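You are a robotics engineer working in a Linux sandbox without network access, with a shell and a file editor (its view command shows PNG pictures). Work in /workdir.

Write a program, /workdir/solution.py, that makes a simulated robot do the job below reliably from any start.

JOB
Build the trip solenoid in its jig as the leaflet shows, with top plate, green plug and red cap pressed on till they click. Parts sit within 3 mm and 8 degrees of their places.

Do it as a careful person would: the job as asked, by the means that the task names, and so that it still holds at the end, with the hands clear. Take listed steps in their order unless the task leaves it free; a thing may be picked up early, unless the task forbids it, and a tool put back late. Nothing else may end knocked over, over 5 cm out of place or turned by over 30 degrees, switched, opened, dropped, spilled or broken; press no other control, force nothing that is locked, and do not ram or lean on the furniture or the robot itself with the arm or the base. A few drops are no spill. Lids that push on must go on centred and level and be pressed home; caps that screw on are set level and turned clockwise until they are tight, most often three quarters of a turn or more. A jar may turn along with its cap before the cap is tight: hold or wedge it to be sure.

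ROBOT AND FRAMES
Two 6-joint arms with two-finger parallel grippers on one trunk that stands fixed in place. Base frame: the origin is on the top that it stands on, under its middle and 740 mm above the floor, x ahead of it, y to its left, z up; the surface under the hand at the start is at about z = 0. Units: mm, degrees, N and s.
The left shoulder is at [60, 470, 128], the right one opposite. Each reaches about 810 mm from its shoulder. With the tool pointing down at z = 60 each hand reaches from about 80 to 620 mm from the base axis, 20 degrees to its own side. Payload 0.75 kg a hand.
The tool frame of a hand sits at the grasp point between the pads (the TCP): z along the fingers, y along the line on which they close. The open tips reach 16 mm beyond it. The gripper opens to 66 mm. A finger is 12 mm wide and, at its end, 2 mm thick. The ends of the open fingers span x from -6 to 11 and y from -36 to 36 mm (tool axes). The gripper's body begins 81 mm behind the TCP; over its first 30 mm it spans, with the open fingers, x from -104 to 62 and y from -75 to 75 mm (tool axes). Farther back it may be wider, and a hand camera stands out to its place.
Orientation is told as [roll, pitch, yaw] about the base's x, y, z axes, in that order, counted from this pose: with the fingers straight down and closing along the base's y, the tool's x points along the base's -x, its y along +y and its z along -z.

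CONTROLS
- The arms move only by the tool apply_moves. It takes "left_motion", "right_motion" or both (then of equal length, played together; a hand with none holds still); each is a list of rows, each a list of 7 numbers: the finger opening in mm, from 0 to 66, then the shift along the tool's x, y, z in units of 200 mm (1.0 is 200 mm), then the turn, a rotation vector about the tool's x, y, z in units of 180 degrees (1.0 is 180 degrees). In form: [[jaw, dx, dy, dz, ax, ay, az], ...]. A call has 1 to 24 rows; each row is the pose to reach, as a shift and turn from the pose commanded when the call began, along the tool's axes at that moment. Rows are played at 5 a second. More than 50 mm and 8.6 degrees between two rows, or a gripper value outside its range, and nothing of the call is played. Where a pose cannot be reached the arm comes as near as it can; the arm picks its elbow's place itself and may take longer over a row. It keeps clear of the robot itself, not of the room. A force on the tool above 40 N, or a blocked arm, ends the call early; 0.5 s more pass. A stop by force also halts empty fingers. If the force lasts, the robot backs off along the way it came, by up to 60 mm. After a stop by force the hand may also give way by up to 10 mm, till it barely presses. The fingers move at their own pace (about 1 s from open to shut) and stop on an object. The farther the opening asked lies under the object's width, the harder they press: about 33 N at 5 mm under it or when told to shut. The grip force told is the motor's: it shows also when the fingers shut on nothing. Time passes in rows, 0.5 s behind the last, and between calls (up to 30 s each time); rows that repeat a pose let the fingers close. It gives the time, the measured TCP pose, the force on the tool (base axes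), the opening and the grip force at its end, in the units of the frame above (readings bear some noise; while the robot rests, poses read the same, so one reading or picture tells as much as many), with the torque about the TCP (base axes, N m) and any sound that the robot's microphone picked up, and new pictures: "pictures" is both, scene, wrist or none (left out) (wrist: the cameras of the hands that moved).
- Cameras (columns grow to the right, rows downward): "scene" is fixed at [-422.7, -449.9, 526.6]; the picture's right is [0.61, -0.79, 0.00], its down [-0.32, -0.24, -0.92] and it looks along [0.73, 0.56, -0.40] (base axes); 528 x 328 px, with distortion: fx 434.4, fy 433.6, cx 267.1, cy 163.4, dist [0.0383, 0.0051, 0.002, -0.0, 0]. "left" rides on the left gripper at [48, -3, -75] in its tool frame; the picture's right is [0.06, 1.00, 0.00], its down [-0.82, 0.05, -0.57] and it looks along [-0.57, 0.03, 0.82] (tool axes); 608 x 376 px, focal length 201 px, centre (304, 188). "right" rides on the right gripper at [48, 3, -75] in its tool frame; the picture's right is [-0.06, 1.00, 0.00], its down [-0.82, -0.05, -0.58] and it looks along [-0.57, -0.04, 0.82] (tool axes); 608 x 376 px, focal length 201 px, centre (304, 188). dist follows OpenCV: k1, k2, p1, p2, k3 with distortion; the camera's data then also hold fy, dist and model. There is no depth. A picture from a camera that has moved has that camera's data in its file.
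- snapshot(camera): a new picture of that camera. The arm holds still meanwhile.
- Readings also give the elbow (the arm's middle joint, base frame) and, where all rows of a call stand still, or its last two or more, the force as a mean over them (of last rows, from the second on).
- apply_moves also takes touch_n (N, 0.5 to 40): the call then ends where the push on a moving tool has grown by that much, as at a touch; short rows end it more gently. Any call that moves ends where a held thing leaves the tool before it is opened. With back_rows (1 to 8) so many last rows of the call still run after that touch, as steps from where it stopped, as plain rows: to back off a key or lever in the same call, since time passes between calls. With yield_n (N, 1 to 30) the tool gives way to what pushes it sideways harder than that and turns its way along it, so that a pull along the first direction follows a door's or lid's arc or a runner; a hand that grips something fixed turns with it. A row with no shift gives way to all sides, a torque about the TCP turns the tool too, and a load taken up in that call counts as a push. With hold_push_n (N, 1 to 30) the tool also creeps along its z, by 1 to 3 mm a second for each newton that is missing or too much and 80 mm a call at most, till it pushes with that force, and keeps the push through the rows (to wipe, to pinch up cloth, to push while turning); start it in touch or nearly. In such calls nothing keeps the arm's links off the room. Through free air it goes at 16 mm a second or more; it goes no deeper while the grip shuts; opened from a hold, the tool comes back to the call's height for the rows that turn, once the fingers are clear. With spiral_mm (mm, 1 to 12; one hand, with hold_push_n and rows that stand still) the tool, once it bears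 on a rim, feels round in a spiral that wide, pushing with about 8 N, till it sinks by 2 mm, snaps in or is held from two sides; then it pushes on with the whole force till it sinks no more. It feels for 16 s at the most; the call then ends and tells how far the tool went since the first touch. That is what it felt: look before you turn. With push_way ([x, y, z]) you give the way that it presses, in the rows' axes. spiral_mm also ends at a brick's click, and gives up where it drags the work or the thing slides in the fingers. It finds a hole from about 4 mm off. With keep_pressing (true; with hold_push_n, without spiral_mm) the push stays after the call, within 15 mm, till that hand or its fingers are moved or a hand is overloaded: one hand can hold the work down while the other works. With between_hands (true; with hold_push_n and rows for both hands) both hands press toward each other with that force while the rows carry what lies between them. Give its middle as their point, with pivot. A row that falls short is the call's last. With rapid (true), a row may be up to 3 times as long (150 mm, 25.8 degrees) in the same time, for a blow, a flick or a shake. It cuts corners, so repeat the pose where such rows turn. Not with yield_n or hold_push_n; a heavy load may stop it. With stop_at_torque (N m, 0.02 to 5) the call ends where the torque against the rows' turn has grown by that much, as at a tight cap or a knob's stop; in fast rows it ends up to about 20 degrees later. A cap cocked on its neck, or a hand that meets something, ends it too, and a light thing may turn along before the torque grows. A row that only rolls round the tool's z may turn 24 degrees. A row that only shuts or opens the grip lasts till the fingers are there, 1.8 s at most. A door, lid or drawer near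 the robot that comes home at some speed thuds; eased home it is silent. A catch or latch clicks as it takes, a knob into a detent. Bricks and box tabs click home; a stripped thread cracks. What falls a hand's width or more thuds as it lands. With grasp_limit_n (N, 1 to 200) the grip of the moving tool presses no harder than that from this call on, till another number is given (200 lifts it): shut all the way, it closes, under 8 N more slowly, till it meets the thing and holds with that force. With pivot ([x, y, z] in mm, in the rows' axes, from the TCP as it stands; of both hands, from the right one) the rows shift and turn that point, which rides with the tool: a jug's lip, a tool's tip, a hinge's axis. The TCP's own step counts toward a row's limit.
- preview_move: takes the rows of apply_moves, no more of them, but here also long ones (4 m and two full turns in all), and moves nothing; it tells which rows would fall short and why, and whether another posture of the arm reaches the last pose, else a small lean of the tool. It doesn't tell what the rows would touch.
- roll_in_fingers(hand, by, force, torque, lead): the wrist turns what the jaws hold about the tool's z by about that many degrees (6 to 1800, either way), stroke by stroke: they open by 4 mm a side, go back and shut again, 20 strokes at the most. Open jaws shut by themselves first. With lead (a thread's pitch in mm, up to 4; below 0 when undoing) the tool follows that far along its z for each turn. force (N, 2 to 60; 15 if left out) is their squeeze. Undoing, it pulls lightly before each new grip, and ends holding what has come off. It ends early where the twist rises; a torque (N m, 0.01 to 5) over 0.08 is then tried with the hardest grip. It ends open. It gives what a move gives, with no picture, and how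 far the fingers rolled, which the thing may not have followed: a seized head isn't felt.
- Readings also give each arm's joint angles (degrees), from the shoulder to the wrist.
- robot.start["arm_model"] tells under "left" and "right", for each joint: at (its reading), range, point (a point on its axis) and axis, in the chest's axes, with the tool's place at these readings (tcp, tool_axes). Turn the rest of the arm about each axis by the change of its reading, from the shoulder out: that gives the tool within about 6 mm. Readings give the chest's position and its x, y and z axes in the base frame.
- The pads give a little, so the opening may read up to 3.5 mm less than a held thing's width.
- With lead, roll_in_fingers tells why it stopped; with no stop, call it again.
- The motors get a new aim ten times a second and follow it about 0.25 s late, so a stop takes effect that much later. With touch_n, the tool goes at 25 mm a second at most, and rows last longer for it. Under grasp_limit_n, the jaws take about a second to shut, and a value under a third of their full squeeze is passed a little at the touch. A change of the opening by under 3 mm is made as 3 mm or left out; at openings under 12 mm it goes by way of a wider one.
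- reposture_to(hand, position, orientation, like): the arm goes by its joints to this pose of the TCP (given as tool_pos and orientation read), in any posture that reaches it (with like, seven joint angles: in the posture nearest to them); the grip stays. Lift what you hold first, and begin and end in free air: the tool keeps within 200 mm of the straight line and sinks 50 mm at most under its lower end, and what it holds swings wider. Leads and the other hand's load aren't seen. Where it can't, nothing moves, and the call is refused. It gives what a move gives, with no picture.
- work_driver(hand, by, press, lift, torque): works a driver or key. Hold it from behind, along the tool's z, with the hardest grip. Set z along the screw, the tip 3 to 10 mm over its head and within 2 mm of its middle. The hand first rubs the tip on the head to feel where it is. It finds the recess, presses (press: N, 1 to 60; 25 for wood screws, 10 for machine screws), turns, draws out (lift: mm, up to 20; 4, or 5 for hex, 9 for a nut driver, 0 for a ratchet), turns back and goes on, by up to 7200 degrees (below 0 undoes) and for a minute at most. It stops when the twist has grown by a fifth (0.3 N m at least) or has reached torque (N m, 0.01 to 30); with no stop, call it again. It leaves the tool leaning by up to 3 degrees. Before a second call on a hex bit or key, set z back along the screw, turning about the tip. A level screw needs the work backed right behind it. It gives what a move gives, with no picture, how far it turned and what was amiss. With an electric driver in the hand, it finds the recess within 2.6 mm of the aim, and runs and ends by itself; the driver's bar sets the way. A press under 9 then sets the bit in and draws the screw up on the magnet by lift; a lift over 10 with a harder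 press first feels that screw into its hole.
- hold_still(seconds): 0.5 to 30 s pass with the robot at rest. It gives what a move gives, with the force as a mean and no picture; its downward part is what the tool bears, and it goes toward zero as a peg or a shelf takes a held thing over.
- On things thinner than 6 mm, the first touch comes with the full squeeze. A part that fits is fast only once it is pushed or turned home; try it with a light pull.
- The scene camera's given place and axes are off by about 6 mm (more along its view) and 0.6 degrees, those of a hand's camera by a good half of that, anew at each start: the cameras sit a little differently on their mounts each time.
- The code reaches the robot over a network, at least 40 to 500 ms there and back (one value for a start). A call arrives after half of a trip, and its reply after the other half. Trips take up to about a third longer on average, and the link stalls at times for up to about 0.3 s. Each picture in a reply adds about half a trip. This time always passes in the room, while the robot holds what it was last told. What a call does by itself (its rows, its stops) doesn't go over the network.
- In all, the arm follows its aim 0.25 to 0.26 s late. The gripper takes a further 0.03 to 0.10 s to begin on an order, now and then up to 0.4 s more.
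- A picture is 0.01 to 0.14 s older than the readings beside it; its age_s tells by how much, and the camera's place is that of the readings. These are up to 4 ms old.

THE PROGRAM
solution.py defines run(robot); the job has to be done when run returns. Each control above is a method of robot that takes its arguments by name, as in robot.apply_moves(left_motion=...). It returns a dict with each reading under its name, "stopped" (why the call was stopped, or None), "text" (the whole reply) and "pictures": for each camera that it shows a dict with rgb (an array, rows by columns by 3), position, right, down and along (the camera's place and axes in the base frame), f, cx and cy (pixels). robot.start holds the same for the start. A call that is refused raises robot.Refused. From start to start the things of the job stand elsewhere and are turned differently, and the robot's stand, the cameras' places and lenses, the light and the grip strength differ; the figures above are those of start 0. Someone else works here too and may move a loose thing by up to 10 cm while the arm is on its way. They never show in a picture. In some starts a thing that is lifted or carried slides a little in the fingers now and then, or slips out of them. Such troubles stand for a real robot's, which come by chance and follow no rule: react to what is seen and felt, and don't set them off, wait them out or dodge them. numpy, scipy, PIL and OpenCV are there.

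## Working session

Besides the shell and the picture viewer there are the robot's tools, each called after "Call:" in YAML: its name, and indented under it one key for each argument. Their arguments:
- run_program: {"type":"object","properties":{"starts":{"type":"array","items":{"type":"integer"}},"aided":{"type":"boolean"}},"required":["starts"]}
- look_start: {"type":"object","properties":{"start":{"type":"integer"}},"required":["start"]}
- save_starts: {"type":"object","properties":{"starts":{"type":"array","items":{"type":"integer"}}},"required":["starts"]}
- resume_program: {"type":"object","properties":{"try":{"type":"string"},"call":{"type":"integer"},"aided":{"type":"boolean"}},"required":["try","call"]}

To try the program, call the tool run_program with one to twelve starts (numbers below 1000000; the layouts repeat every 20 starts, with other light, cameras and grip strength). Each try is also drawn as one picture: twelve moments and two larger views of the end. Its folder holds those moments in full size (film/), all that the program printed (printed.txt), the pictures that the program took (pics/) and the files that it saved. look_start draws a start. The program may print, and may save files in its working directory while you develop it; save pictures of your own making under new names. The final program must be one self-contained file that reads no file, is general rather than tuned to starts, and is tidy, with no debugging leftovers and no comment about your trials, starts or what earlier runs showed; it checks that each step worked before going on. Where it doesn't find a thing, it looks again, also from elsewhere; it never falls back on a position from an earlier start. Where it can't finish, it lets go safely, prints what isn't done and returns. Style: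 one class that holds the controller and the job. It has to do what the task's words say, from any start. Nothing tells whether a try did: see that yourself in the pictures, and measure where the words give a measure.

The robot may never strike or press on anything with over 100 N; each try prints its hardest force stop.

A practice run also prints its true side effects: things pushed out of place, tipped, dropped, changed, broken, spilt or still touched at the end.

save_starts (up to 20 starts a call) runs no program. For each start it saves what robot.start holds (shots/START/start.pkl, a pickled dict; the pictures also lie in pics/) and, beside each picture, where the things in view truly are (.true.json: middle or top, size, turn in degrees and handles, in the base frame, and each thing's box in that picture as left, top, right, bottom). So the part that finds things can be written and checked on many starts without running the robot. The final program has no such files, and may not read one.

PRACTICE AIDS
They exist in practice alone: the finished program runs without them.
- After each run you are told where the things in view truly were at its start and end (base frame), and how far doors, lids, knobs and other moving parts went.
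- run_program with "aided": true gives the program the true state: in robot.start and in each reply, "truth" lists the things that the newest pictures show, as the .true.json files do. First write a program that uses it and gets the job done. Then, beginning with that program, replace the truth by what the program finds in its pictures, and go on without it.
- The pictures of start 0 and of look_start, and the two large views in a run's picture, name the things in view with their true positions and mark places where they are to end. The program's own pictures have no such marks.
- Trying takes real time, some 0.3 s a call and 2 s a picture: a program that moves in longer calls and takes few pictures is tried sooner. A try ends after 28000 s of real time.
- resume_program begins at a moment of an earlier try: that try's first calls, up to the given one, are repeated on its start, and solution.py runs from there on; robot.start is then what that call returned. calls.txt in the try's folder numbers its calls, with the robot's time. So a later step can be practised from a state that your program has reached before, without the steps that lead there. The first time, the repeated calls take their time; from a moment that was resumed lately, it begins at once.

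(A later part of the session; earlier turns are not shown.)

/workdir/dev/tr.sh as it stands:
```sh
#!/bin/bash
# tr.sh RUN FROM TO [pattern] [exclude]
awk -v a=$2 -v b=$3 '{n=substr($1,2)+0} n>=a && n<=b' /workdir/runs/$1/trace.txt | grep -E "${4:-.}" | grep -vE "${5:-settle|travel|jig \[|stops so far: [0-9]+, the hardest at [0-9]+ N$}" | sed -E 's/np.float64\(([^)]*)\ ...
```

Call:
run_program:
  starts: [4,8,9,10,11,12,13,14,15,16,17,19]
  aided: true

```text
start 4: the program ran to its end; ended at 702 s after 266 calls; force stops 0; side effects: none; picture: runs/025_start4/film.png
truly, at the start (base frame, mm): iron core middle [179.0, 149.0, 16.0], turned 39.0 degrees; return spring middle [130.0, -70.0, 8.0], turned -1.0 degrees; solenoid coil middle [194.0, 274.0, 24.0], turned -114.0 degrees; solenoid plunger middle [287.0, -105.0, 24.0], turned -133.0 degrees; top plate middle [196.0, -123.0, 8.0], turned -7.0 degrees; terminal plug middle [249.0, 146.0, 7.0], turned -174.0 degrees; striker cap middle [315.0, 45.0, 9.0], turned -74.0 degrees; solenoid yoke middle [242.0, 50.0, 41.0], turned -90.0 degrees; leaflet middle [470.0, 108.0, 133.0], turned -86.0 degrees
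truly, at the end (base frame, mm): solenoid coil middle [242.0, 49.0, 40.0], turned -89.0 degrees; top plate middle [250.0, 50.0, 73.0], turned 90.0 degrees; terminal plug middle [220.0, 49.0, 43.0], turned -89.0 degrees; striker cap middle [251.0, 49.0, 99.0], turned 30.0 degrees; leaflet middle [470.0, 108.0, 133.0], turned -86.0 degrees; solenoid yoke middle [242.0, 50.0, 41.0], turned -90.0 degrees
Trying again: the core is not where it was
The solenoid is built.
calls 266 t 701.8 cpu 36 seated ['core', 'spring', 'coil', 'plunger', 'plate', 'plug', 'cap']

start 8: the program ran to its end; ended at 809 s after 377 calls; force stops 0; side effects: none; picture: runs/025_start8/film.png
truly, at the start (base frame, mm): iron core middle [105.0, 74.0, 16.0], turned 6.0 degrees; return spring middle [217.0, 147.0, 8.0], turned 126.0 degrees; solenoid coil middle [265.0, 254.0, 24.0], turned -72.0 degrees; solenoid plunger middle [133.0, -150.0, 24.0], turned 41.0 degrees; top plate middle [323.0, -111.0, 8.0], turned 71.0 degrees; terminal plug middle [211.0, 81.0, 7.0], turned 49.0 degrees; striker cap middle [303.0, -203.0, 9.0], turned 47.0 degrees; solenoid yoke middle [292.0, 0.0, 41.0], turned -90.0 degrees; leaflet middle [556.0, -40.0, 133.0], turned -79.0 degrees
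truly, at the end (base frame, mm): solenoid coil middle [292.0, 0.0, 40.0], turned -90.0 degrees; solenoid plunger middle [300.0, 0.0, 76.0], turned 27.0 degrees; top plate middle [300.0, 0.0, 73.0], turned 90.0 degrees; terminal plug middle [270.0, 0.0, 43.0], turned 90.0 degrees; striker cap middle [300.0, 0.0, 99.0], turned 78.0 degrees
The solenoid is built.
calls 377 t 809.3 cpu 39 seated ['core', 'spring', 'coil', 'plunger', 'plate', 'plug', 'cap']

start 9: the program ran to its end; ended at 691 s after 309 calls; force stops 0; side effects: none; picture: runs/025_start9/film.png
truly, at the start (base frame, mm): iron core middle [385.0, 138.0, 16.0], turned 114.0 degrees; return spring middle [244.0, 110.0, 8.0], turned 8.0 degrees; solenoid coil middle [403.0, 216.0, 24.0], turned 111.0 degrees; solenoid plunger middle [329.0, -101.0, 24.0], turned 144.0 degrees; top plate middle [405.0, -116.0, 8.0], turned -81.0 degrees; terminal plug middle [198.0, -207.0, 7.0], turned 141.0 degrees; striker cap middle [316.0, -153.0, 9.0], turned -153.0 degrees; solenoid yoke middle [342.0, 50.0, 41.0], turned -90.0 degrees; leaflet middle [615.0, 59.0, 133.0], turned -100.0 degrees
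truly, at the end (base frame, mm): solenoid coil middle [342.0, 50.0, 40.0], turned -89.0 degrees; top plate middle [350.0, 50.0, 73.0], turned -90.0 degrees; terminal plug middle [320.0, 49.0, 43.0], turned -89.0 degrees; striker cap middle [351.0, 50.0, 99.0], turned -122.0 degrees; solenoid yoke middle [342.0, 50.0, 41.0], turned -90.0 degrees
The solenoid is built.
calls 309 t 691.2 cpu 38 seated ['core', 'spring', 'coil', 'plunger', 'plate', 'plug', 'cap']

start 10: the program ran to its end; ended at 771 s after 342 calls; force stops 0; side effects: none; picture: runs/025_start10/film.png
truly, at the start (base frame, mm): iron core middle [394.0, 145.0, 16.0], turned 83.0 degrees; return spring middle [299.0, 371.0, 8.0], turned 137.0 degrees; solenoid coil middle [133.0, 211.0, 24.0], turned 111.0 degrees; solenoid plunger middle [294.0, 251.0, 24.0], turned 31.0 degrees; top plate middle [155.0, 38.0, 8.0], turned 106.0 degrees; terminal plug middle [166.0, 117.0, 7.0], turned -2.0 degrees; striker cap middle [274.0, -228.0, 9.0], turned 133.0 degrees; solenoid yoke middle [292.0, 100.0, 41.0], turned -90.0 degrees; leaflet middle [540.0, 65.0, 133.0], turned -94.0 degrees
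truly, at the end (base frame, mm): solenoid coil middle [291.0, 100.0, 40.0], turned -90.0 degrees; top plate middle [300.0, 100.0, 73.0], turned 89.0 degrees; terminal plug middle [269.0, 100.0, 43.0], turned 91.0 degrees; striker cap middle [300.0, 100.0, 99.0], turned 163.0 degrees; solenoid yoke middle [292.0, 100.0, 41.0], turned -90.0 degrees
Trying again: the plug is not where it was
The solenoid is built.
calls 342 t 770.7 cpu 43 seated ['core', 'spring', 'coil', 'plunger', 'plate', 'plug', 'cap']

start 11: the program ran to its end; ended at 597 s after 250 calls; force stops 0; side effects: none; picture: runs/025_start11/film.png
truly, at the start (base frame, mm): iron core middle [255.0, 126.0, 16.0], turned -3.0 degrees; return spring middle [376.0, 297.0, 8.0], turned -54.0 degrees; solenoid coil middle [326.0, 229.0, 24.0], turned -180.0 degrees; solenoid plunger middle [280.0, 194.0, 24.0], turned 11.0 degrees; top plate middle [402.0, -42.0, 8.0], turned -159.0 degrees; terminal plug middle [202.0, 24.0, 7.0], turned -168.0 degrees; striker cap middle [271.0, 54.0, 9.0], turned -86.0 degrees; solenoid yoke middle [342.0, 100.0, 41.0], turned -90.0 degrees; leaflet middle [612.0, 115.0, 133.0], turned -74.0 degrees
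truly, at the end (base frame, mm): iron core middle [351.0, 99.0, 27.0], turned -34.0 degrees; return spring middle [376.0, 298.0, 8.0], turned -52.0 degrees; solenoid coil middle [326.0, 229.0, 24.0], turned -180.0 degrees; solenoid plunger middle [280.0, 194.0, 24.0], turned 11.0 degrees; top plate middle [402.0, -42.0, 8.0], turned -159.0 degrees; terminal plug middle [202.0, 24.0, 7.0], turned -168.0 degrees; striker cap middle [271.0, 54.0, 9.0], turned -86.0 degrees; solenoid yoke middle [341.0, 100.0, 41.0], turned -90.0 degrees
Trying again: the spring meets no ground
Trying again: the spring meets no ground
Trying again: the spring meets no ground
Trying again: the spring meets no ground
Trying again: the spring meets no ground
Trying again: the spring meets no ground
Trying again: the spring meets no ground
Trying again: the spring meets no ground
Trying again: the spring meets no ground
Trying again: the spring meets no ground
Trying again: the spring meets no ground
Trying again: the spring meets no ground
Trying again: the spring meets no ground
Trying again: the spring meets no ground
Trying again: the spring meets no ground
Trying again: the spring meets no ground
Not done, as too many tries have failed. Still to be put in: spring, coil, plunger, plate, plug, cap.
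calls 250 t 597.2 cpu 27 seated ['core']

start 12: the program ran to its end; ended at 854 s after 348 calls; force stops 0; side effects: none; picture: runs/025_start12/film.png
truly, at the start (base frame, mm): iron core middle [361.0, 92.0, 16.0], turned -15.0 degrees; return spring middle [284.0, -49.0, 8.0], turned -177.0 degrees; solenoid coil middle [380.0, 185.0, 24.0], turned -142.0 degrees; solenoid plunger middle [276.0, 112.0, 24.0], turned -126.0 degrees; top plate middle [128.0, -261.0, 8.0], turned -29.0 degrees; terminal plug middle [355.0, -260.0, 7.0], turned -36.0 degrees; striker cap middle [168.0, -189.0, 9.0], turned 5.0 degrees; solenoid yoke middle [342.0, -50.0, 41.0], turned -90.0 degrees; leaflet middle [594.0, -81.0, 133.0], turned -91.0 degrees
truly, at the end (base frame, mm): solenoid coil middle [341.0, -50.0, 40.0], turned -90.0 degrees; solenoid plunger middle [350.0, -50.0, 76.0], turned -157.0 degrees; top plate middle [350.0, -50.0, 73.0], turned -90.0 degrees; terminal plug middle [320.0, -49.0, 43.0], turned 88.0 degrees; striker cap middle [350.0, -50.0, 99.0], turned 3.0 degrees; solenoid yoke middle [342.0, -50.0, 41.0], turned -90.0 degrees
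The solenoid is built.
calls 348 t 854.1 cpu 40 seated ['core', 'spring', 'coil', 'plunger', 'plate', 'plug', 'cap']

start 13: the program ran to its end; ended at 610 s after 242 calls; force stops 0; side effects: none; picture: runs/025_start13/film.png
truly, at the start (base frame, mm): iron core middle [204.0, 187.0, 16.0], turned 54.0 degrees; return spring middle [162.0, -102.0, 8.0], turned -108.0 degrees; solenoid coil middle [286.0, 210.0, 24.0], turned 86.0 degrees; solenoid plunger middle [8.0, 116.0, 24.0], turned 135.0 degrees; top plate middle [300.0, -105.0, 8.0], turned -121.0 degrees; terminal plug middle [320.0, 91.0, 7.0], turned -29.0 degrees; striker cap middle [110.0, 123.0, 9.0], turned 58.0 degrees; leaflet middle [492.0, 141.0, 133.0], turned -84.0 degrees
truly, at the end (base frame, mm): return spring middle [252.0, 100.0, 44.0], turned 115.0 degrees; solenoid coil middle [241.0, 100.0, 40.0], turned -90.0 degrees; solenoid plunger middle [8.0, 116.0, 24.0], turned 135.0 degrees; top plate middle [300.0, -105.0, 8.0], turned -121.0 degrees; terminal plug middle [320.0, 91.0, 7.0], turned -29.0 degrees; striker cap middle [110.0, 123.0, 9.0], turned 58.0 degrees; solenoid yoke middle [242.0, 100.0, 41.0], turned -90.0 degrees; leaflet middle [492.0, 141.0, 133.0], turned -84.0 degrees
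Not done, as the plunger is not found. Still to be put in: plunger, plate, plug, cap.
calls 242 t 610.1 cpu 22 seated ['core', 'spring', 'coil']

start 14: the program ran to its end; ended at 717 s after 321 calls; force stops 0; side effects: none; picture: runs/025_start14/film.png
truly, at the start (base frame, mm): iron core middle [422.0, -39.0, 16.0], turned 72.0 degrees; return spring middle [281.0, -146.0, 8.0], turned 19.0 degrees; solenoid coil middle [389.0, 183.0, 24.0], turned -37.0 degrees; solenoid plunger middle [211.0, -190.0, 24.0], turned -82.0 degrees; top plate middle [429.0, -410.0, 8.0], turned 167.0 degrees; terminal plug middle [267.0, -392.0, 7.0], turned -96.0 degrees; striker cap middle [430.0, -325.0, 9.0], turned 29.0 degrees; solenoid yoke middle [342.0, -100.0, 41.0], turned -90.0 degrees; leaflet middle [594.0, -23.0, 133.0], turned -97.0 degrees
truly, at the end (base frame, mm): solenoid coil middle [342.0, -99.0, 40.0], turned -91.0 degrees; solenoid plunger middle [350.0, -99.0, 76.0], turned -97.0 degrees; top plate middle [350.0, -100.0, 73.0], turned -91.0 degrees; terminal plug middle [320.0, -99.0, 43.0], turned 89.0 degrees; striker cap middle [350.0, -99.0, 99.0], turned 86.0 degrees; solenoid yoke middle [342.0, -100.0, 41.0], turned -90.0 degrees
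Trying again: the right arm was stopped (stopped in row 5 (right hand): the held thing left the tool; the commanded pose is now the measured one)
The solenoid is built.
calls 321 t 717.2 cpu 39 seated ['core', 'spring', 'coil', 'plunger', 'plate', 'plug', 'cap']

start 15: the program ran to its end; ended at 1805 s after 808 calls; force stops 1, the hardest at 40 N; side effects: none; picture: runs/025_start15/film.png
truly, at the start (base frame, mm): iron core middle [106.0, -14.0, 16.0], turned -18.0 degrees; return spring middle [227.0, 64.0, 8.0], turned -14.0 degrees; solenoid coil middle [303.0, 205.0, 24.0], turned 76.0 degrees; solenoid plunger middle [385.0, -168.0, 24.0], turned 13.0 degrees; top plate middle [193.0, -108.0, 8.0], turned 5.0 degrees; terminal plug middle [293.0, 89.0, 7.0], turned 104.0 degrees; striker cap middle [490.0, -197.0, 9.0], turned -16.0 degrees; leaflet middle [509.0, 108.0, 133.0], turned -82.0 degrees; solenoid yoke middle [292.0, 0.0, 41.0], turned -90.0 degrees
truly, at the end (base frame, mm): solenoid coil middle [292.0, 0.0, 40.0], turned -90.0 degrees; solenoid plunger middle [301.0, 1.0, 76.0], turned 30.0 degrees; top plate middle [300.0, 0.0, 73.0], turned -90.0 degrees; terminal plug middle [270.0, 0.0, 43.0], turned -91.0 degrees; striker cap middle [288.0, -234.0, 9.0], turned 91.0 degrees; leaflet middle [509.0, 108.0, 133.0], turned -82.0 degrees
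Trying again: the core is not where it was
Trying again: the cap does not click
Trying again: the cap does not click
Trying again: the cap does not click
Trying again: the cap does not click
Trying again: the cap meets no ground
Trying again: the cap meets no ground
Trying again: the cap does not click
Trying again: the cap does not click
Trying again: the cap meets no ground
Trying again: the cap does not click
Trying again: the cap meets no ground
Trying again: the cap meets no ground
Trying again: the cap meets no ground
Trying again: the cap meets no ground
Trying again: the cap meets no ground
Not done, as too many tries have failed. Still to be put in: cap.
calls 808 t 1805.4 cpu 68 seated ['core', 'spring', 'coil', 'plunger', 'plate', 'plug']

start 16: the program ran to its end; ended at 737 s after 339 calls; force stops 0; side effects: none; picture: runs/025_start16/film.png
truly, at the start (base frame, mm): iron core middle [181.0, 285.0, 16.0], turned -70.0 degrees; return spring middle [360.0, 198.0, 8.0], turned 119.0 degrees; solenoid coil middle [398.0, 453.0, 24.0], turned 42.0 degrees; solenoid plunger middle [452.0, 171.0, 24.0], turned 124.0 degrees; top plate middle [274.0, -17.0, 8.0], turned -103.0 degrees; terminal plug middle [426.0, -214.0, 7.0], turned -31.0 degrees; striker cap middle [158.0, -102.0, 9.0], turned -113.0 degrees
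truly, at the end (base frame, mm): solenoid coil middle [416.0, 437.0, 24.0], turned 44.0 degrees; solenoid plunger middle [452.0, 171.0, 24.0], turned 124.0 degrees; top plate middle [274.0, -17.0, 8.0], turned -103.0 degrees; striker cap middle [158.0, -102.0, 9.0], turned -113.0 degrees; solenoid yoke middle [342.0, 100.0, 41.0], turned -90.0 degrees
Trying again: the coil does not go home
Trying again: the coil meets no ground
Trying again: the coil meets no ground
Trying again: the coil meets no ground
Trying again: the coil meets no ground
Trying again: the coil meets no ground
Trying again: the coil meets no ground
Trying again: the coil meets no ground
Trying again: the coil meets no ground
Trying again: the coil meets no ground
Trying again: the coil meets no ground
Trying again: the coil meets no ground
Trying again: the coil meets no ground
Trying again: the coil meets no ground
Trying again: the coil meets no ground
Trying again: the coil meets no ground
Not done, as too many tries have failed. Still to be put in: coil, plunger, plate, plug, cap.
calls 339 t 736.7 cpu 23 seated ['core', 'spring']

start 17: the program ran to its end; ended at 794 s after 328 calls; force stops 0; side effects: none; picture: runs/025_start17/film.png
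truly, at the start (base frame, mm): iron core middle [121.0, 1.0, 16.0], turned -112.0 degrees; return spring middle [165.0, -81.0, 8.0], turned -177.0 degrees; solenoid coil middle [121.0, 72.0, 24.0], turned -50.0 degrees; solenoid plunger middle [180.0, -30.0, 24.0], turned -102.0 degrees; top plate middle [215.0, -139.0, 8.0], turned 180.0 degrees; terminal plug middle [254.0, -30.0, 7.0], turned -166.0 degrees; striker cap middle [144.0, -129.0, 9.0], turned -177.0 degrees; leaflet middle [452.0, -3.0, 133.0], turned -107.0 degrees; solenoid yoke middle [242.0, 50.0, 41.0], turned -90.0 degrees
truly, at the end (base frame, mm): solenoid coil middle [242.0, 50.0, 40.0], turned -90.0 degrees; solenoid plunger middle [251.0, 50.0, 76.0], turned -88.0 degrees; top plate middle [250.0, 50.0, 73.0], turned 91.0 degrees; terminal plug middle [220.0, 50.0, 43.0], turned 91.0 degrees; striker cap middle [251.0, 50.0, 99.0], turned -56.0 degrees; solenoid yoke middle [242.0, 50.0, 41.0], turned -90.0 degrees
Trying again: no way is found to take the plug where it lies
The solenoid is built.
calls 328 t 794.0 cpu 48 seated ['core', 'spring', 'coil', 'plunger', 'plate', 'plug', 'cap']

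start 19: the program ran to its end; ended at 808 s after 302 calls; force stops 0; side effects: none; picture: runs/025_start19/film.png
truly, at the start (base frame, mm): iron core middle [111.0, -153.0, 16.0], turned 78.0 degrees; return spring middle [183.0, -160.0, 8.0], turned 127.0 degrees; solenoid coil middle [95.0, 138.0, 24.0], turned -85.0 degrees; solenoid plunger middle [301.0, -119.0, 24.0], turned -52.0 degrees; top plate middle [244.0, -210.0, 8.0], turned 177.0 degrees; terminal plug middle [174.0, -339.0, 7.0], turned -1.0 degrees; striker cap middle [191.0, -271.0, 9.0], turned 53.0 degrees; leaflet middle [456.0, -125.0, 133.0], turned -83.0 degrees; solenoid yoke middle [242.0, -100.0, 41.0], turned -90.0 degrees
truly, at the end (base frame, mm): solenoid coil middle [242.0, -99.0, 40.0], turned -90.0 degrees; solenoid plunger middle [251.0, -99.0, 76.0], turned -157.0 degrees; top plate middle [250.0, -100.0, 73.0], turned -90.0 degrees; terminal plug middle [220.0, -99.0, 43.0], turned 90.0 degrees; striker cap middle [251.0, -99.0, 99.0], turned 67.0 degrees; solenoid yoke middle [242.0, -100.0, 41.0], turned -90.0 degrees; leaflet middle [456.0, -125.0, 133.0], turned -83.0 degrees
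Trying again: the spring is not held as it seems
Trying again: the coil is not where it was
The solenoid is built.
calls 302 t 807.7 cpu 47 seated ['core', 'spring', 'coil', 'plunger', 'plate', 'plug', 'cap']
```

```bash
cd /workdir; ls runs/025_start11/state*; W=190 dev/tr.sh 025_start11 45 100 . "settle|jig \[" | head -70
```

```text
runs/025_start11/state_23.pkl
runs/025_start11/state_54.pkl
[49] descend 21.8 to 12.5 short 2.6 xy [0.83 -0.19 0.43 0.28 -0.09] F [2.7 -5.1 -0.8]
[49] THREAD core 16 at 13.6 calls 7
[50] descend 15.1 to 9.0 short 2.9 xy [0.73 -0.04 0.53 0.37 -0.16] F [2.6 -2.9 -1.6]
[51] descend 11.9 to 6.0 short 5.8 xy [0.75 -0.29 0.43 0.37 -0.16] F [-0.9 2.8 -0.3]
[54] let_go core truth@54 [351, 100, 27] z[11, 42] tilt0 yaw-33.0
[54] INJIG core [0.4 0.38 0. -0.21 0.12 -0.01] [0.72] truth@54 [351, 100, 27] z[11, 42] tilt0 yaw-33.0
[54] STATE spring 54 t 142.4
[54] CALIB [349.3 95.31] [1.33 -0.26 0.49 -4.3 -0.47 1.27] [1.9 0.59 0.65 -6.09 -1.33 1.56] 12
[54] PLAN spring left seats cost 0.5 tilt 0
[55] travel left [375.31 292.54 78. ] err [0.45 0.29 -2.07]
[55] track spring [376.03 292.05 -0.28] moved [2.01 -1.23 -0.28 0. ] score 0.38 sup 0.46/106 truth@55 [376, 297, 8] z[0, 16] tilt0 yaw-54.0
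[56] track spring [376.2 292.25 -2.13] moved [0.18 0.2 -1.85 -0. ] score 0.39 sup 0.50/103 truth@56 [376, 297, 8] z[0, 16] tilt0 yaw-54.0
[57] track spring [376.2 292.44 -1.44] moved [-0. 0.19 0.69 0. ] score 0.47 sup 0.57/103 truth@57 [376, 297, 8] z[0, 16] tilt0 yaw-54.0
[62] hold w12.2 [1.47 0.09 23.28] axis [-0.08 -0.31] d [-0.16 0.04 -0.01 -0. -0. ] sup 0.53/80 slid 0.58 [0.04 -0.47 -0.01 -0. ] truth@62 [376, 296, 8] z[0, 16] tilt0 yaw-53.0
[63] hold w12.2 [1.74 0.18 23.29] axis [-0.08 -0.32] d [0.27 0.09 0.01 -0. -0.01] sup 0.71/79 slid 0.68 [-0.01 0.51 -0.04 -0. ] truth@63 [377, 295, 44] z[36, 52] tilt0 yaw-53.0
[64] travel left [349.24 93.6 99.29] err [0. -1.17 2.67]
[64] hold w12.2 [2.5 0.1 23.31] axis [-0.08 -0.32] d [0.76 -0.08 0.02 0. 0.01] sup 0.68/77 slid 0.47 [-0.44 16.99 0. -0.01] truth@64 [350, 102, 81] z[73, 89] tilt1 yaw-112.0
[66] descend 48.6 to 38.7 short 3.7 xy [0.8 -0.87 0.41 0.19 0.02] F [-4.5 7. -2.1]
[67] descend 42.4 to 35.7 short 6.5 xy [1.13 -1.21 0.31 0.19 0.02] F [7.3 -9. 5.8]
[70] FEEL spring [0.48 -0.04 -1.02]
[71] hold w12.2 [2.96 0.11 35.72] axis [-0.07 -0.32] d [-0.02 0.04 13.43 -0.01 0.01] sup 0.56/82 slid 0.66 [-0.02 13.43 -0.01 0.01] SLID truth@71 [350, 100, 52] z[44, 60] tilt0 yaw-113.0
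[75] descend 47.9 to 38.4 short -0.6 xy [0.73 -0.96 0.34 0.4 0.16] F [7. -8.8 -0.4]
[75] THREAD spring 43 at 37.4 calls 5
[76] descend 37.8 to 31.9 short 1.3 xy [1.3 0.02 0.73 0.59 0.08] F [7. -9. 0.2]
[77] descend 33.2 to 28.9 short 1.0 xy [0.84 0.07 0.83 0.88 0.11] F [5.4 -7. -0.5]
[78] descend 29.9 to 25.9 short 1.7 xy [0.89 0.13 0.82 1.17 0.13] F [2.1 -4.3 -0.6]
[79] descend 27.6 to 22.9 short 1.5 xy [1.42 -0.37 0.82 1.36 0.15] F [-0.9 2.3 -1.3]
[79] advance SETBACK the spring meets no ground
[83] travel left [376.58 291.91 90.73] err [-2.87 -0. -1.81]
[83] hold w12.2 [2.55 0.01 35.73] axis [-0.07 -0.31] d [-0.4 -0.1 0.01 0. -0.02] sup 0.39/94 slid 0.33 [-0.09 -0.72 0.01 -0.01] truth@83 [378, 297, 77] z[69, 86] tilt1 yaw-52.0
[87] descend 5.4 to -4.5 short 0.3 xy [0.44 0.38 0.34 0.36 0.07] F [6.1 -4.7 -1.8]
[88] descend -4.2 to -7.5 short -0.3 xy [0.1 0.37 0.42 0.64 -0.21] F [7.3 -3.8 -3. ]
[89] descend -7.8 to -10.5 short 0.1 xy [0.26 0.09 0.39 0.76 -0.19] F [4.5 -2.2 -2.4]
[90] descend -10.4 to -13.5 short 1.1 xy [0.59 -0.45 0.41 0.76 -0.17] F [2.1 -1.9 -2.7]
[90] recover SETBACK the spring meets no ground
[94] travel left [376.28 292.19 90.74] err [1.69 -0.8 0.21]
[94] hold w12.2 [2.5 0. 35.73] axis [-0.07 -0.31] d [-0.05 -0.01 -0.01 -0. -0. ] sup 0.37/94 slid 0.35 [-0.11 0.12 -0. -0.01] truth@94 [373, 298, 75] z[67, 83] tilt0 yaw-53.0
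[99] descend 5.1 to -4.5 short -0.1 xy [0.38 -0.2 0.25 0.39 -0.12] F [4. -1.6 -2.3]
[100] descend -4.6 to -7.5 short -1.6 xy [0.5 -0.8 0.29 0.6 -0.09] F [1.9 -1.2 -2.7]
```

```bash
cd /workdir; ls runs/025_start16/state*; W=190 dev/tr.sh 025_start16 20 200 . "settle|jig \[" | head -110
```

```text
runs/025_start16/state_23.pkl
runs/025_start16/state_54.pkl
runs/025_start16/state_75.pkl
[23] cand coil [(0.75, 387, 460), (0.74, 382, 460), (0.43, 253, -28), (0.41, 250, 1)]
[23] cand plate [(0.78, 268, -17), (0.78, 268, -17), (0.24, 475, 212)]
[23] cand plug [(0.9, 411, -209), (0.9, 410, -208)]
[23] cand cap [(0.71, 152, -101), (0.71, 152, -102)]
[23] cand core [(0.83, 176, 286), (0.81, 178, 286), (0.27, 270, 28), (0.24, 299, 639)]
[23] cand plunger [(0.74, 448, 175), (0.72, 446, 171), (0.72, 447, 172)]
[23] cand spring [(0.84, 355, 199), (0.84, 356, 198), (0.64, 404, 430), (0.63, 402, 428)]
[23] STATE core 23 t 65.5
[23] PLAN core left seats cost 4.2 tilt 0
[25] travel left [176.98 284.77 78. ] err [-1.72 -1.63 1.18]
[25] track core [174.59 287.66 -1.96] moved [-1.65 1.59 -1.96 -0. ] score 0.86 sup 0.89/141 truth@25 [181, 285, 16] z[0, 31] tilt0 yaw-70.0
[26] track core [174.29 287.88 -1.18] moved [-0.29 0.21 0.78 -0. ] score 0.86 sup 0.89/138 truth@26 [181, 285, 16] z[0, 31] tilt0 yaw-70.0
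[27] track core [174.23 288.42 -1.13] moved [-0.07 0.54 0.04 -0. ] score 0.78 sup 0.83/139 truth@27 [181, 285, 16] z[0, 31] tilt0 yaw-70.0
[30] hold w14.7 [0.7 0.1 29.48] axis [0.25 -0.22] d [-0.2 0.03 0.01 -0. -0. ] sup 0.83/103 slid 0.83 [-0.2 0.01 -0.01 -0. ] truth@30 [181, 285, 16] z[0, 31] tilt0 yaw-70.0
[31] hold w14.7 [0.65 0.11 29.5 ] axis [0.26 -0.22] d [-0.05 0.01 0.02 -0. 0. ] sup 0.83/103 slid 0.81 [-0.12 0.17 -0. 0. ] truth@31 [179, 285, 50] z[34, 65] tilt0 yaw-70.0
[32] travel left [344.43 100.37 105.5 ] err [1.86 0.23 1.71]
[32] hold w14.7 [0.67 0.11 29.48] axis [0.26 -0.22] d [0.01 0.01 -0.02 -0. -0. ] sup 0.83/103 slid 0.84 [-0.02 0.05 -0.01 0. ] truth@32 [349, 100, 89] z[73, 105] tilt1 yaw-101.0
[36] descend 22.2 to 13.2 short 4.1 xy [1.21 -1.53 -0.15 0.41 0.08] F [-1.7 3.2 0.1]
[37] descend 17.3 to 10.2 short 6.8 xy [1.54 -2.15 -0.35 0.32 -0.03] F [-2.8 2.6 1.7]
[42] FEEL core [0.36 -0.03 -0.68]
[43] hold w14.7 [0.98 0.15 28.8 ] axis [0.25 -0.22] d [-0.05 0.06 -0.01 0.01 -0.01] sup 0.83/72 slid 0.85 [-0.05 0.01 0.02 -0.01] truth@43 [350, 99, 34] z[18, 49] tilt0 yaw-100.0
[44] descend 19.9 to 12.9 short 3.9 xy [1.07 -0.87 0.3 0.08 0.16] F [1.4 -2.4 -1.5]
[45] descend 16.8 to 9.9 short 6.6 xy [1.05 -0.84 0.3 0.07 0.25] F [2.8 -4.2 2.5]
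[49] descend 22.3 to 12.9 short 2.3 xy [0.43 -0.21 0.2 0.29 -0.06] F [-1.2 0.9 -2.9]
[49] THREAD core 16 at 13.3 calls 7
[50] descend 15.2 to 9.4 short 3.4 xy [0.28 -0.17 0.3 0.39 -0.07] F [-1.4 2.5 -2.5]
[51] descend 12.8 to 6.4 short 6.2 xy [1.14 -0.94 -0. 0.2 -0.07] F [1.6 -0.7 1.5]
[54] let_go core truth@54 [351, 99, 27] z[11, 42] tilt0 yaw-101.0
[54] INJIG core [0.59 -0.12 0.02 0.18 0.1 -0. ] [0.73] truth@54 [351, 99, 27] z[11, 42] tilt0 yaw-101.0
[54] STATE spring 54 t 137.1
[54] CALIB [345.47 101. ] [-0.72 -0.05 0.37 1.95 0.9 -0.65] [-0.07 -0.01 0.36 -0.26 1.44 0.57] 13
[54] PLAN spring left seats cost 0.5 tilt 0
[55] travel left [355.85 197.62 78. ] err [-0.09 0.39 -2.48]
[55] track spring [355.63 198.94 -0.2 ] moved [0.84 0.25 -0.2 -0. ] score 0.56 sup 0.76/106 truth@55 [360, 198, 8] z[0, 16] tilt0 yaw119.0
[56] track spring [355.42 199.72 -0.52] moved [-0.22 0.78 -0.32 -0. ] score 0.41 sup 0.58/104 truth@56 [360, 198, 8] z[0, 16] tilt0 yaw119.0
[57] track spring [355.35 198.58 -0.95] moved [-0.07 -1.14 -0.43 0. ] score 0.34 sup 0.50/102 truth@57 [360, 198, 8] z[0, 16] tilt0 yaw119.0
[61] hold w12.3 [2.26 0.21 21.6 ] axis [-0.29 -0.36] d [0.6 0.14 -0. 0. -0.02] sup 0.69/83 slid 0.62 [0.18 2.45 -0.09 0. ] truth@61 [359, 198, 8] z[0, 16] tilt1 yaw111.0
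[62] hold w12.3 [2.34 0.2 21.6 ] axis [-0.29 -0.35] d [0.08 -0. -0.01 0. -0. ] sup 0.78/83 slid 0.80 [-0.02 0.18 0.01 -0. ] truth@62 [360, 197, 46] z[38, 54] tilt1 yaw111.0
[63] travel left [345.4 98.77 97.61] err [0.73 -1.19 1.38]
[63] hold w12.3 [2.52 0.16 21.59] axis [-0.29 -0.36] d [0.18 -0.05 -0.01 0. -0. ] sup 0.62/82 slid 0.64 [-0.13 1.62 -0.03 -0. ] truth@63 [349, 101, 84] z[75, 92] tilt1 yaw66.0
[65] descend 48.3 to 38.9 short 2.5 xy [0.64 -0.89 0.36 0.15 0.05] F [-3.3 3.9 -3. ]
[66] descend 41.4 to 35.9 short 5.4 xy [1.06 -1.34 0.25 0.05 0.05] F [-0.7 -0.5 0.3]
[69] FEEL spring [1.09 -0.08 -2.12]
[70] hold w12.3 [3.49 0.2 19.48] axis [-0.29 -0.35] d [-0.12 0.12 0.01 0. 0.02] sup 0.77/87 slid 0.77 [0.09 -0.41 0.01 0.02] truth@70 [351, 99, 53] z[44, 61] tilt1 yaw66.0
[71] descend 45.9 to 38.5 short 0.3 xy [0.14 -0.67 0.2 0.3 -0.08] F [1.7 -1.3 -3.3]
[71] THREAD spring 43 at 38.3 calls 2
[72] descend 38.8 to 32.0 short 5.3 xy [0.46 -1. 0.4 0.49 0.32] F [-4.4 3.6 -2.9]
[75] let_go spring truth@75 [351, 98, 44] z[36, 52] tilt0 yaw67.0
[75] INJIG spring [0.08 -0.34 0.01 -0.06 -0.02 0. ] [0.53] truth@75 [351, 98, 44] z[36, 52] tilt0 yaw67.0
[75] STATE coil 75 t 180.8
[75] CALIB [345.47 101. ] [-0.72 -0.05 0.37 1.95 0.9 -0.65] [-0.07 -0.01 0.36 -0.26 1.44 0.57] 13
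[75] PLAN coil left seats cost 2.5 tilt 0
[78] travel left [385.84 461.21 82.1 ] err [-2.92 2.48 -3.41]
[78] track coil [386.62 460.78 -0.87] moved [-0.28 0.63 -0.92 -2.95] score 0.39 sup 0.58/387 truth@78 [398, 453, 24] z[0, 48] tilt0 yaw42.0
[79] track coil [386.49 461. -1.17] moved [-0.13 0.23 -0.31 0.07] score 0.43 sup 0.63/386 truth@79 [398, 453, 24] z[0, 48] tilt0 yaw42.0
[80] track coil [386.51 461.03 -0.97] moved [0.02 0.03 0.2 -0.03] score 0.50 sup 0.68/365 truth@80 [398, 453, 24] z[0, 48] tilt0 yaw42.0
[82] hold w38.5 [2.01 0.23 44.27] axis [0.1 -0.19] d [0.16 0.16 0.03 0.05 0.16] sup 0.59/356 slid 0.58 [0.31 0.07 0.27 0.17] truth@82 [399, 453, 24] z[0, 49] tilt1 yaw42.0
[83] hold w38.5 [2.04 0.27 44.28] axis [0.06 -0.25] d [0.03 0.05 0.01 0.04 -0.04] sup 0.57/358 slid 0.58 [0.16 0.03 0.21 -0. ] truth@83 [399, 453, 61] z[37, 86] tilt1 yaw42.0
[86] travel left [345.39 98.91 126.28] err [0.94 -1.92 8.29]
[86] hold w38.5 [2.07 0.3 44.28] axis [0.06 -0.25] d [0.02 0.02 -0. 0.01 0.09] sup 0.57/357 slid 0.58 [0.26 -0.02 0.31 0.02] truth@86 [349, 111, 98] z[73, 123] tilt2 yaw-180.0
[91] hold w38.5 [2.05 0.29 44.29] axis [0.06 -0.25] d [-0.02 -0.01 0.01 -0.01 -0.06] sup 0.58/356 slid 0.58 [0.19 -0. 0.26 -0.07] truth@91 [351, 107, 102] z[77, 127] tilt2 yaw-180.0
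[93] descend 77.4 to 68.1 short 4.1 xy [1.41 -0.25 0.79 0.64 -0.07] F [-0.4 1.2 -2.4]
[94] descend 72.3 to 65.1 short 7.0 xy [1.44 -0.2 0.89 0.74 -0.07] F [-1.4 2.4 -0.6]
[98] descend 74.8 to 68.1 short 3.9 xy [1.31 -0.29 0.99 1.14 0.04] F [3.8 -6.4 1.1]
[99] descend 72.0 to 65.1 short 6.1 xy [0.84 -0.64 1.09 1.24 -0.05] F [-2. 3.4 -4.4]
[104] descend 75.9 to 68.1 short 3.7 xy [0.91 -0.39 0.08 0.24 0.19] F [-0.8 1.5 -4.2]
[105] descend 71.9 to 65.1 short 6.3 xy [0.2 -0.08 0.38 0.53 0.2 ] F [-5.8 6.2 -6.6]
[108] hold w38.5 [3.97 0.35 43.99] axis [-2.44 -0.32] d [1.93 0.07 -0.3 2.5 -0.04] sup 0.38/353 slid 0.57 [1.93 -0.3 2.5 -0.04] SLID truth@108 [351, 108, 101] z[75, 127] tilt3 yaw-179.0
[114] descend 77.6 to 68.3 short 4.0 xy [0.95 -0.47 0.22 0.23 0.02] F [2.2 -3.2 0.6]
[115] descend 72.2 to 65.3 short 6.7 xy [1.05 -0.85 0.12 0.23 0.02] F [-0.4 -1. -1.6]
[120] descend 75.9 to 68.3 short 3.5 xy [0.9 -0.7 0.12 0.14 0.02] F [5. -7.2 3.4]
[121] descend 71.8 to 65.3 short 6.1 xy [0.83 -1.5 0.12 0.24 0.02] F [-0.2 0. -2. ]
[124] descend 76.4 to 68.3 short 2.5 xy [0.95 -0.5 0.12 0.64 0.09] F [1.7 -1.6 -1.7]
[124] THREAD coil 73 at 70.5 calls 37
[126] descend 70.1 to 59.8 short 2.2 xy [-0.42 -0.95 0.41 0.13 0.07] F [5.9 -9.3 1.2]
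[128] descend 62.3 to 53.3 short 3.3 xy [0.02 -2.46 -0.1 -0.35 -0.25] F [2.8 -5.7 -1.5]
[128] feed 55 at 56.3 calls 4 [0.01 -2.46 -0.1 -0.35 -0.25] F [2.8 -5.7 -1.5]
[134] hold w38.1 [3.05 0.38 43.97] axis [-2.43 -0.37] d [-0.92 0.03 -0.02 0. 0.91] sup 0.16/358 slid 0.22 [4.86 3.84 7.8 0.47] truth@134 [351, 115, 93] z[57, 129] tilt29 yaw-180.0
[134] jig None sup 0.38/641
[140] descend 56.9 to 47.3 short 4.9 xy [-0.31 -2.64 1.38 -0.55 -0.23] F [-1. -1. -2.6]
[147] descend 54.9 to 47.3 short 2.2 xy [0.15 -1.2 -0.02 0.39 -0.33] F [0.1 -0.6 -2.3]
[147] THREAD coil 52 at 49.2 calls 19
[148] feed 39 at 41.3 calls 1 [-0.03 -4.53 -0.53 -0.22 -0.36] F [7.7 -11.8 1.1]
[154] hold w38.1 [-0.94 0.72 61.45] axis [5.49 -0.35] d [-3.99 0.34 17.48 -7.93 0.42] sup 0.16/310 slid 0.41 [-3.99 17.48 -7.93 0.42] SLID truth@154 [350, 115, 88] z[49, 127] tilt51 yaw-179.
[154] jig None sup 0.38/659
[160] descend 40.0 to 31.3 short -0.1 xy [-0.77 0.3 0.63 0.78 0.12] F [-2.8 3.9 -6.3]
[160] THREAD coil 36 at 30.9 calls 12
[162] descend 26.3 to 20.2 short 3.0 xy [-0.48 -2.05 0.03 -0.02 -0.11] F [-4.3 2.6 -4.5]
[163] feed 17 at 20.4 calls 3 [-0.3 -5.22 -0.87 -0.33 -0.18] F [7.4 -15.9 2.6]
[164] descend 20.6 to 11.8 short 8.7 xy [0.09 -4.89 -0.27 -0.64 -0.08] F [-1. -2.4 0.1]
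[164] advance SETBACK the coil does not go home
[170] travel left [383.55 463.81 116.31] err [0.71 0.7 -3.12]
[170] hold w38.1 [-5.95 0.36 71.78] axis [9.79 -0.32] d [-5.01 -0.37 10.33 -4.34 0.1 ] sup 0.20/317 slid 0.36 [-5.01 10.33 -4.34 0.1 ] SLID truth@170 [402, 448, 124] z[86, 163] tilt53 yaw46.
[170] cand plunger [(0.35, 359, 431)]
[173] descend 5.9 to -4.4 short -1.2 xy [-0.73 -0.59 -0.21 1.02 -0.18] F [3.8 -0.5 -6.2]
[174] descend -5.7 to -7.4 short -1.4 xy [-0.75 0.38 0.07 1.3 0.11] F [5.7 -0.2 -5.9]
[175] descend -8.9 to -10.4 short -0.1 xy [-0.52 -0.53 0.06 1.44 0.09] F [5.2 0.7 -5.4]
[176] descend -10.5 to -13.4 short 1.2 xy [0.57 -0.3 0.34 1.3 0.03] F [9.1 0. -4.1]
[176] recover SETBACK the coil meets no ground
[180] travel left [382.23 464.52 126.79] err [-0.62 0.37 -0.57]
[180] hold w38.1 [-5.47 0.2 71.81] axis [9.79 -0.33] d [0.48 -0.16 0.04 -0. -0.14] sup 0.36/310 slid 0.42 [-4.9 3.36 -4.14 0.15] truth@180 [402, 449, 133] z[95, 171] tilt56 yaw46.0
[180] cand plunger [(0.36, 361, 427)]
[183] descend 5.4 to -4.4 short -0.3 xy [-0.28 0.03 -0.29 0.55 -0.1 ] F [7.2 2.3 -5.2]
[184] descend -4.7 to -7.4 short 0.5 xy [-0.45 0.49 -0.16 0.83 -0.22] F [7.3 0.1 -5.2]
[185] descend -6.9 to -10.4 short -1.5 xy [-1.77 -0.43 -0.32 1.53 -0.24] F [0.3 0.6 -8.7]
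[186] descend -12.0 to -13.4 short -0.4 xy [0.36 -0.67 -0.32 1.38 0.16] F [5.9 0.8 -5.7]
[186] recover SETBACK the coil meets no ground
[190] travel left [381.77 464.74 126.74] err [0.04 -0.38 0.68]
[190] hold w38.1 [-10.5 -0.05 75.39] axis [13.78 -0.28] d [-5.03 -0.26 3.57 -4.07 0.16] sup 0.33/308 slid 0.44 [-5.03 3.57 -4.07 0.16] SLID truth@190 [401, 450, 131] z[93, 170] tilt55 yaw45.
[190] cand plunger [(0.3, 362, 428)]
```

```bash
cd /workdir; for r in runs/025_start*; do grep -E "SLID" $r/trace.txt | head -4 | sed -E 's/ +/ /g; s/\[ /[/g' | sed "s/^/${r#runs/025_} /" | cut -c1-200; done; for r in runs/025_start*; do echo -n "${r#runs/025_} "; grep FEEL $r/trace.txt | head -7 | sed -E 's/.*FEEL ([a-z]+) \[ *([-0-9.]+) +([-0-9.]+) +([-0-9.]+) *\]/\1 \4/' | tr '\n' ' '; echo; done
```

```text
start10 [274] hold w21.2 [8.86 0.14 24.57] axis [-25.74 -0.3 ] d [0.69 0.03 -0.64 1.5 -0.27] sup 0.53/108 slid 0.75 [0.69 -0.64 1.5 -0.27] SLID truth@274 [263.0, 97.0, 67.0] z[56.0, 78.0] tilt1 yaw90.
start11 [71] hold w12.2 [2.96 0.11 35.72] axis [-0.07 -0.32] d [-0.02 0.04 13.43 -0.01 0.01] sup 0.56/82 slid 0.66 [-0.02 13.43 -0.01 0.01] SLID truth@71 [350.0, 100.0, 52.0] z[44.0, 60.0] tilt0 yaw-1
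start12 [291] hold w21.2 [7.35 0.1 24.41] axis [-22.5 -0.04] d [-0.21 0.04 -0.48 -1.7 -0.52] sup 0.76/108 slid 0.86 [-0.21 -0.48 -1.7 -0.52] SLID truth@291 [227.0, -120.0, 11.0] z[0.0, 22.0] tilt0 yaw
start12 [293] hold w21.2 [7.93 0.08 23.7 ] axis [-24.02 0.08] d [0.61 -0.03 -0.68 1.66 -0.05] sup 0.75/108 slid 0.95 [0.61 -0.68 1.66 -0.05] SLID truth@293 [312.0, -48.0, 62.0] z[50.0, 73.0] tilt2 yaw
start13 [120] hold w38.6 [2.89 0.32 44.3 ] axis [-2.4 -0.31] d [2.34 0.17 -1.22 3.2 0.81] sup 0.35/348 slid 0.68 [2.34 -1.22 3.2 0.81] SLID truth@120 [242.0, 102.0, 103.0] z[77.0, 129.0] tilt4 yaw-90.
start14 [196] hold w25.2 [2.05 -0.11 28.42] axis [-0.61 0.04] d [-0.09 -0.05 2.84 0.34 4.04] sup 0.45/269 slid 0.90 [-0.09 2.84 0.34 4.04] SLID truth@196 [350.0, -101.0, 115.0] z[107.0, 124.0] tilt1 y
start14 [251] hold w20.8 [-7.01 -0.02 24.08] axis [38.05 0.01] d [-0.28 0.03 -0.71 -1.67 -0.07] sup 0.80/101 slid 0.89 [-0.28 -0.71 -1.67 -0.07] SLID truth@251 [284.0, 25.0, 39.0] z[32.0, 45.0] tilt90
start14 [253] hold w20.8 [-6.86 -0.03 21.98] axis [43.06 0.03] d [0.15 -0.01 -2.09 -7.11 0.02] sup 0.36/102 slid 0.54 [0.15 -2.09 -7.11 0.02] SLID truth@253 [245.0, 101.0, 68.0] z[56.0, 79.0] tilt5 ya
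start14 [272] hold w21.3 [7.58 -0.12 23.46] axis [-22.23 -0.17] d [-0.16 -0.15 -0.25 -1.6 0.07] sup 0.85/108 slid 0.95 [-0.16 -0.25 -1.6 0.07] SLID truth@272 [246.0, 104.0, 11.0] z[0.0, 22.0] tilt0 ya
start15 [85] hold w13.0 [2.09 -0.19 23.33] axis [0.25 0.17] d [-0.1 0.04 1.23 -0.04 -0. ] sup 0.46/93 slid 0.56 [-0.1 1.23 -0.04 -0. ] SLID truth@85 [226.0, 65.0, 35.0] z[26.0, 43.0] tilt2 yaw-14.0
start15 [250] hold w21.1 [13.71 -0.18 21.31] axis [-48.42 0.3 ] d [1.91 -0.1 -0.46 7.32 -0.13] sup 0.61/107 slid 0.81 [1.91 -0.46 7.32 -0.13] SLID truth@250 [225.0, -120.0, 68.0] z[57.0, 79.0] tilt1 y
start15 [282] hold w21.1 [8.4 -0.15 25.08] axis [-24.66 0.63] d [0.72 -0.08 -0.67 1.34 -0.23] sup 0.56/106 slid 0.69 [0.72 -0.67 1.34 -0.23] SLID truth@282 [269.0, 0.0, 55.0] z[43.0, 66.0] tilt2 yaw-9
start15 [441] hold w16.8 [0.54 -0.04 21.92] axis [-0.19 0.29] d [-0.39 0.05 -2.54 0.04 -0.01] sup 0.14/93 slid 0.26 [-0.39 -2.54 0.04 -0.01] SLID truth@441 [497.0, -191.0, 88.0] z[78.0, 97.0] tilt3 ya
start16 [108] hold w38.5 [3.97 0.35 43.99] axis [-2.44 -0.32] d [1.93 0.07 -0.3 2.5 -0.04] sup 0.38/353 slid 0.57 [1.93 -0.3 2.5 -0.04] SLID truth@108 [351.0, 108.0, 101.0] z[75.0, 127.0] tilt3 yaw-17
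start16 [154] hold w38.1 [-0.94 0.72 61.45] axis [5.49 -0.35] d [-3.99 0.34 17.48 -7.93 0.42] sup 0.16/310 slid 0.41 [-3.99 17.48 -7.93 0.42] SLID truth@154 [350.0, 115.0, 88.0] z[49.0, 127.0] tilt51 
start16 [170] hold w38.1 [-5.95 0.36 71.78] axis [9.79 -0.32] d [-5.01 -0.37 10.33 -4.34 0.1 ] sup 0.20/317 slid 0.36 [-5.01 10.33 -4.34 0.1 ] SLID truth@170 [402.0, 448.0, 124.0] z[86.0, 163.0] tilt5
start16 [190] hold w38.1 [-10.5 -0.05 75.39] axis [13.78 -0.28] d [-5.03 -0.26 3.57 -4.07 0.16] sup 0.33/308 slid 0.44 [-5.03 3.57 -4.07 0.16] SLID truth@190 [401.0, 450.0, 131.0] z[93.0, 170.0] tilt5
start17 [181] hold w25.3 [1.17 -0.08 30.37] axis [-0.19 -0.3 ] d [0.09 -0.23 3.91 0.26 -4.17] sup 0.42/272 slid 0.85 [0.09 3.91 0.26 -4.17] SLID truth@181 [247.0, 52.0, 113.0] z[104.0, 121.0] tilt1 ya
start17 [261] hold w21.1 [14.85 0.07 19.11] axis [-48.39 -0.26] d [2.2 0.05 -1.39 6.97 0.17] sup 0.65/107 slid 0.77 [2.2 -1.39 6.97 0.17] SLID truth@261 [239.0, -77.0, 33.0] z[26.0, 39.0] tilt90 yaw-9
start17 [275] hold w20.9 [9. 0.11 28.7 ] axis [-24.74 -0.3 ] d [1.15 -0.05 2.34 0.62 -0.26] sup 0.50/105 slid 0.92 [1.15 2.34 0.62 -0.26] SLID truth@275 [251.0, -81.0, 43.0] z[31.0, 54.0] tilt1 yaw91.
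start17 [282] hold w20.9 [10.12 0.11 29.93] axis [-26.64 -0.33] d [0.9 -0.02 -0.87 2.11 0.01] sup 0.59/95 slid 0.89 [0.9 -0.87 2.11 0.01] SLID truth@282 [220.0, 49.0, 53.0] z[42.0, 64.0] tilt2 yaw90.0
start19 [53] hold w12.8 [2.25 -0.3 25.66] axis [-0.35 -0.09] d [-0. -0.17 2.82 -0.05 -0.01] sup 0.47/90 slid 0.58 [-0. 2.82 -0.05 -0.01] SLID truth@53 [250.0, -101.0, 85.0] z[77.0, 93.0] tilt1 yaw171.
start19 [220] hold w21.2 [-10.73 -0.18 10.11] axis [53.65 0.17] d [-0.65 -0.15 1.28 -0.3 0.14] sup 0.72/107 slid 0.85 [-0.65 1.28 -0.3 0.14] SLID truth@220 [174.0, -339.0, 42.0] z[35.0, 49.0] tilt90 y
start19 [261] hold w21.2 [7.56 -0.04 23.9 ] axis [-21.5 -0.1] d [-0.62 -0. 0.29 -2.83 0.24] sup 0.79/108 slid 0.87 [-0.62 0.29 -2.83 0.24] SLID truth@261 [243.0, 101.0, 41.0] z[30.0, 52.0] tilt0 yaw12
start19 [267] hold w21.2 [8.1 -0.11 24.25] axis [-25.22 -0.08] d [1.14 -0.06 -0.94 4.07 -0.23] sup 0.48/106 slid 0.83 [1.14 -0.94 4.07 -0.23] SLID truth@267 [220.0, -100.0, 54.0] z[42.0, 65.0] tilt4 y
start4 [35] hold w18.9 [1.66 0.04 25.21] axis [-0.24 -0.2 ] d [-0.22 -0.01 1.19 -0. 0. ] sup 0.76/121 slid 0.85 [-0.22 1.19 -0. 0. ] SLID truth@35 [286.0, 231.0, 66.0] z[56.0, 75.0] tilt1 yaw61.0
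start4 [203] hold w21.3 [-3.7 -0.1 23.56] axis [35.23 0.08] d [1.46 -0.09 -1.08 2.06 0.09] sup 0.74/104 slid 0.83 [1.46 -1.08 2.06 0.09] SLID truth@203 [265.0, 310.0, 69.0] z[58.0, 81.0] tilt2 yaw-179
start4 [226] hold w21.3 [8.19 -0.12 24.31] axis [-25.76 0.09] d [0.7 -0.04 -0.66 1.66 -0.11] sup 0.47/107 slid 0.64 [0.7 -0.66 1.66 -0.11] SLID truth@226 [220.0, 49.0, 55.0] z[44.0, 67.0] tilt1 yaw-89
start8 [300] hold w21.0 [12.84 -0.04 19.78] axis [-47.79 0.14] d [1.19 -0.02 -2.03 6.23 -0.07] sup 0.72/107 slid 0.82 [1.19 -2.03 6.23 -0.07] SLID truth@300 [303.0, 237.0, 7.0] z[0.0, 13.0] tilt90 yaw
start9 [234] hold w21.2 [14.3 -0.02 21.15] axis [-48.74 0.22] d [2.41 0.08 -0.24 8.37 0.05] sup 0.46/107 slid 0.69 [2.41 -0.24 8.37 0.05] SLID truth@234 [231.0, -39.0, 62.0] z[51.0, 73.0] tilt0 yaw-12
start10 core -1.64 spring -2.86 plunger -0.27 plug 0.41 cap -1.05 
start11 core -0.87 spring -1.02 
start12 core -0.67 spring -2.71 plunger 0.64 plug 0.9 cap -0.64 
start13 core 0.43 spring -0.35 
start14 core -0.62 spring -2.66 plunger 0.06 plug 0.56 cap -0.89 
start15 core -1. spring -3.3 plunger 1.67 plug 1.57 cap 0.55 cap -0.63 cap 1.15 
start16 core -0.68 spring -2.12 
start17 core 0.17 spring -2.27 plunger 0.22 plug 2.08 cap 1.69 
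start19 core -0.62 spring -3.37 plunger 1.1 plug 1.34 cap -1.05 
start4 core -0.97 spring -3.79 plunger 0.87 plug 0.62 cap -1.08 
start8 core -0.47 spring -2.47 plunger 0.63 plug 0.67 cap -0.7 
start9 core -1.36 spring -1.92 plunger -0.28 plug 0.68 cap -0.57 
```

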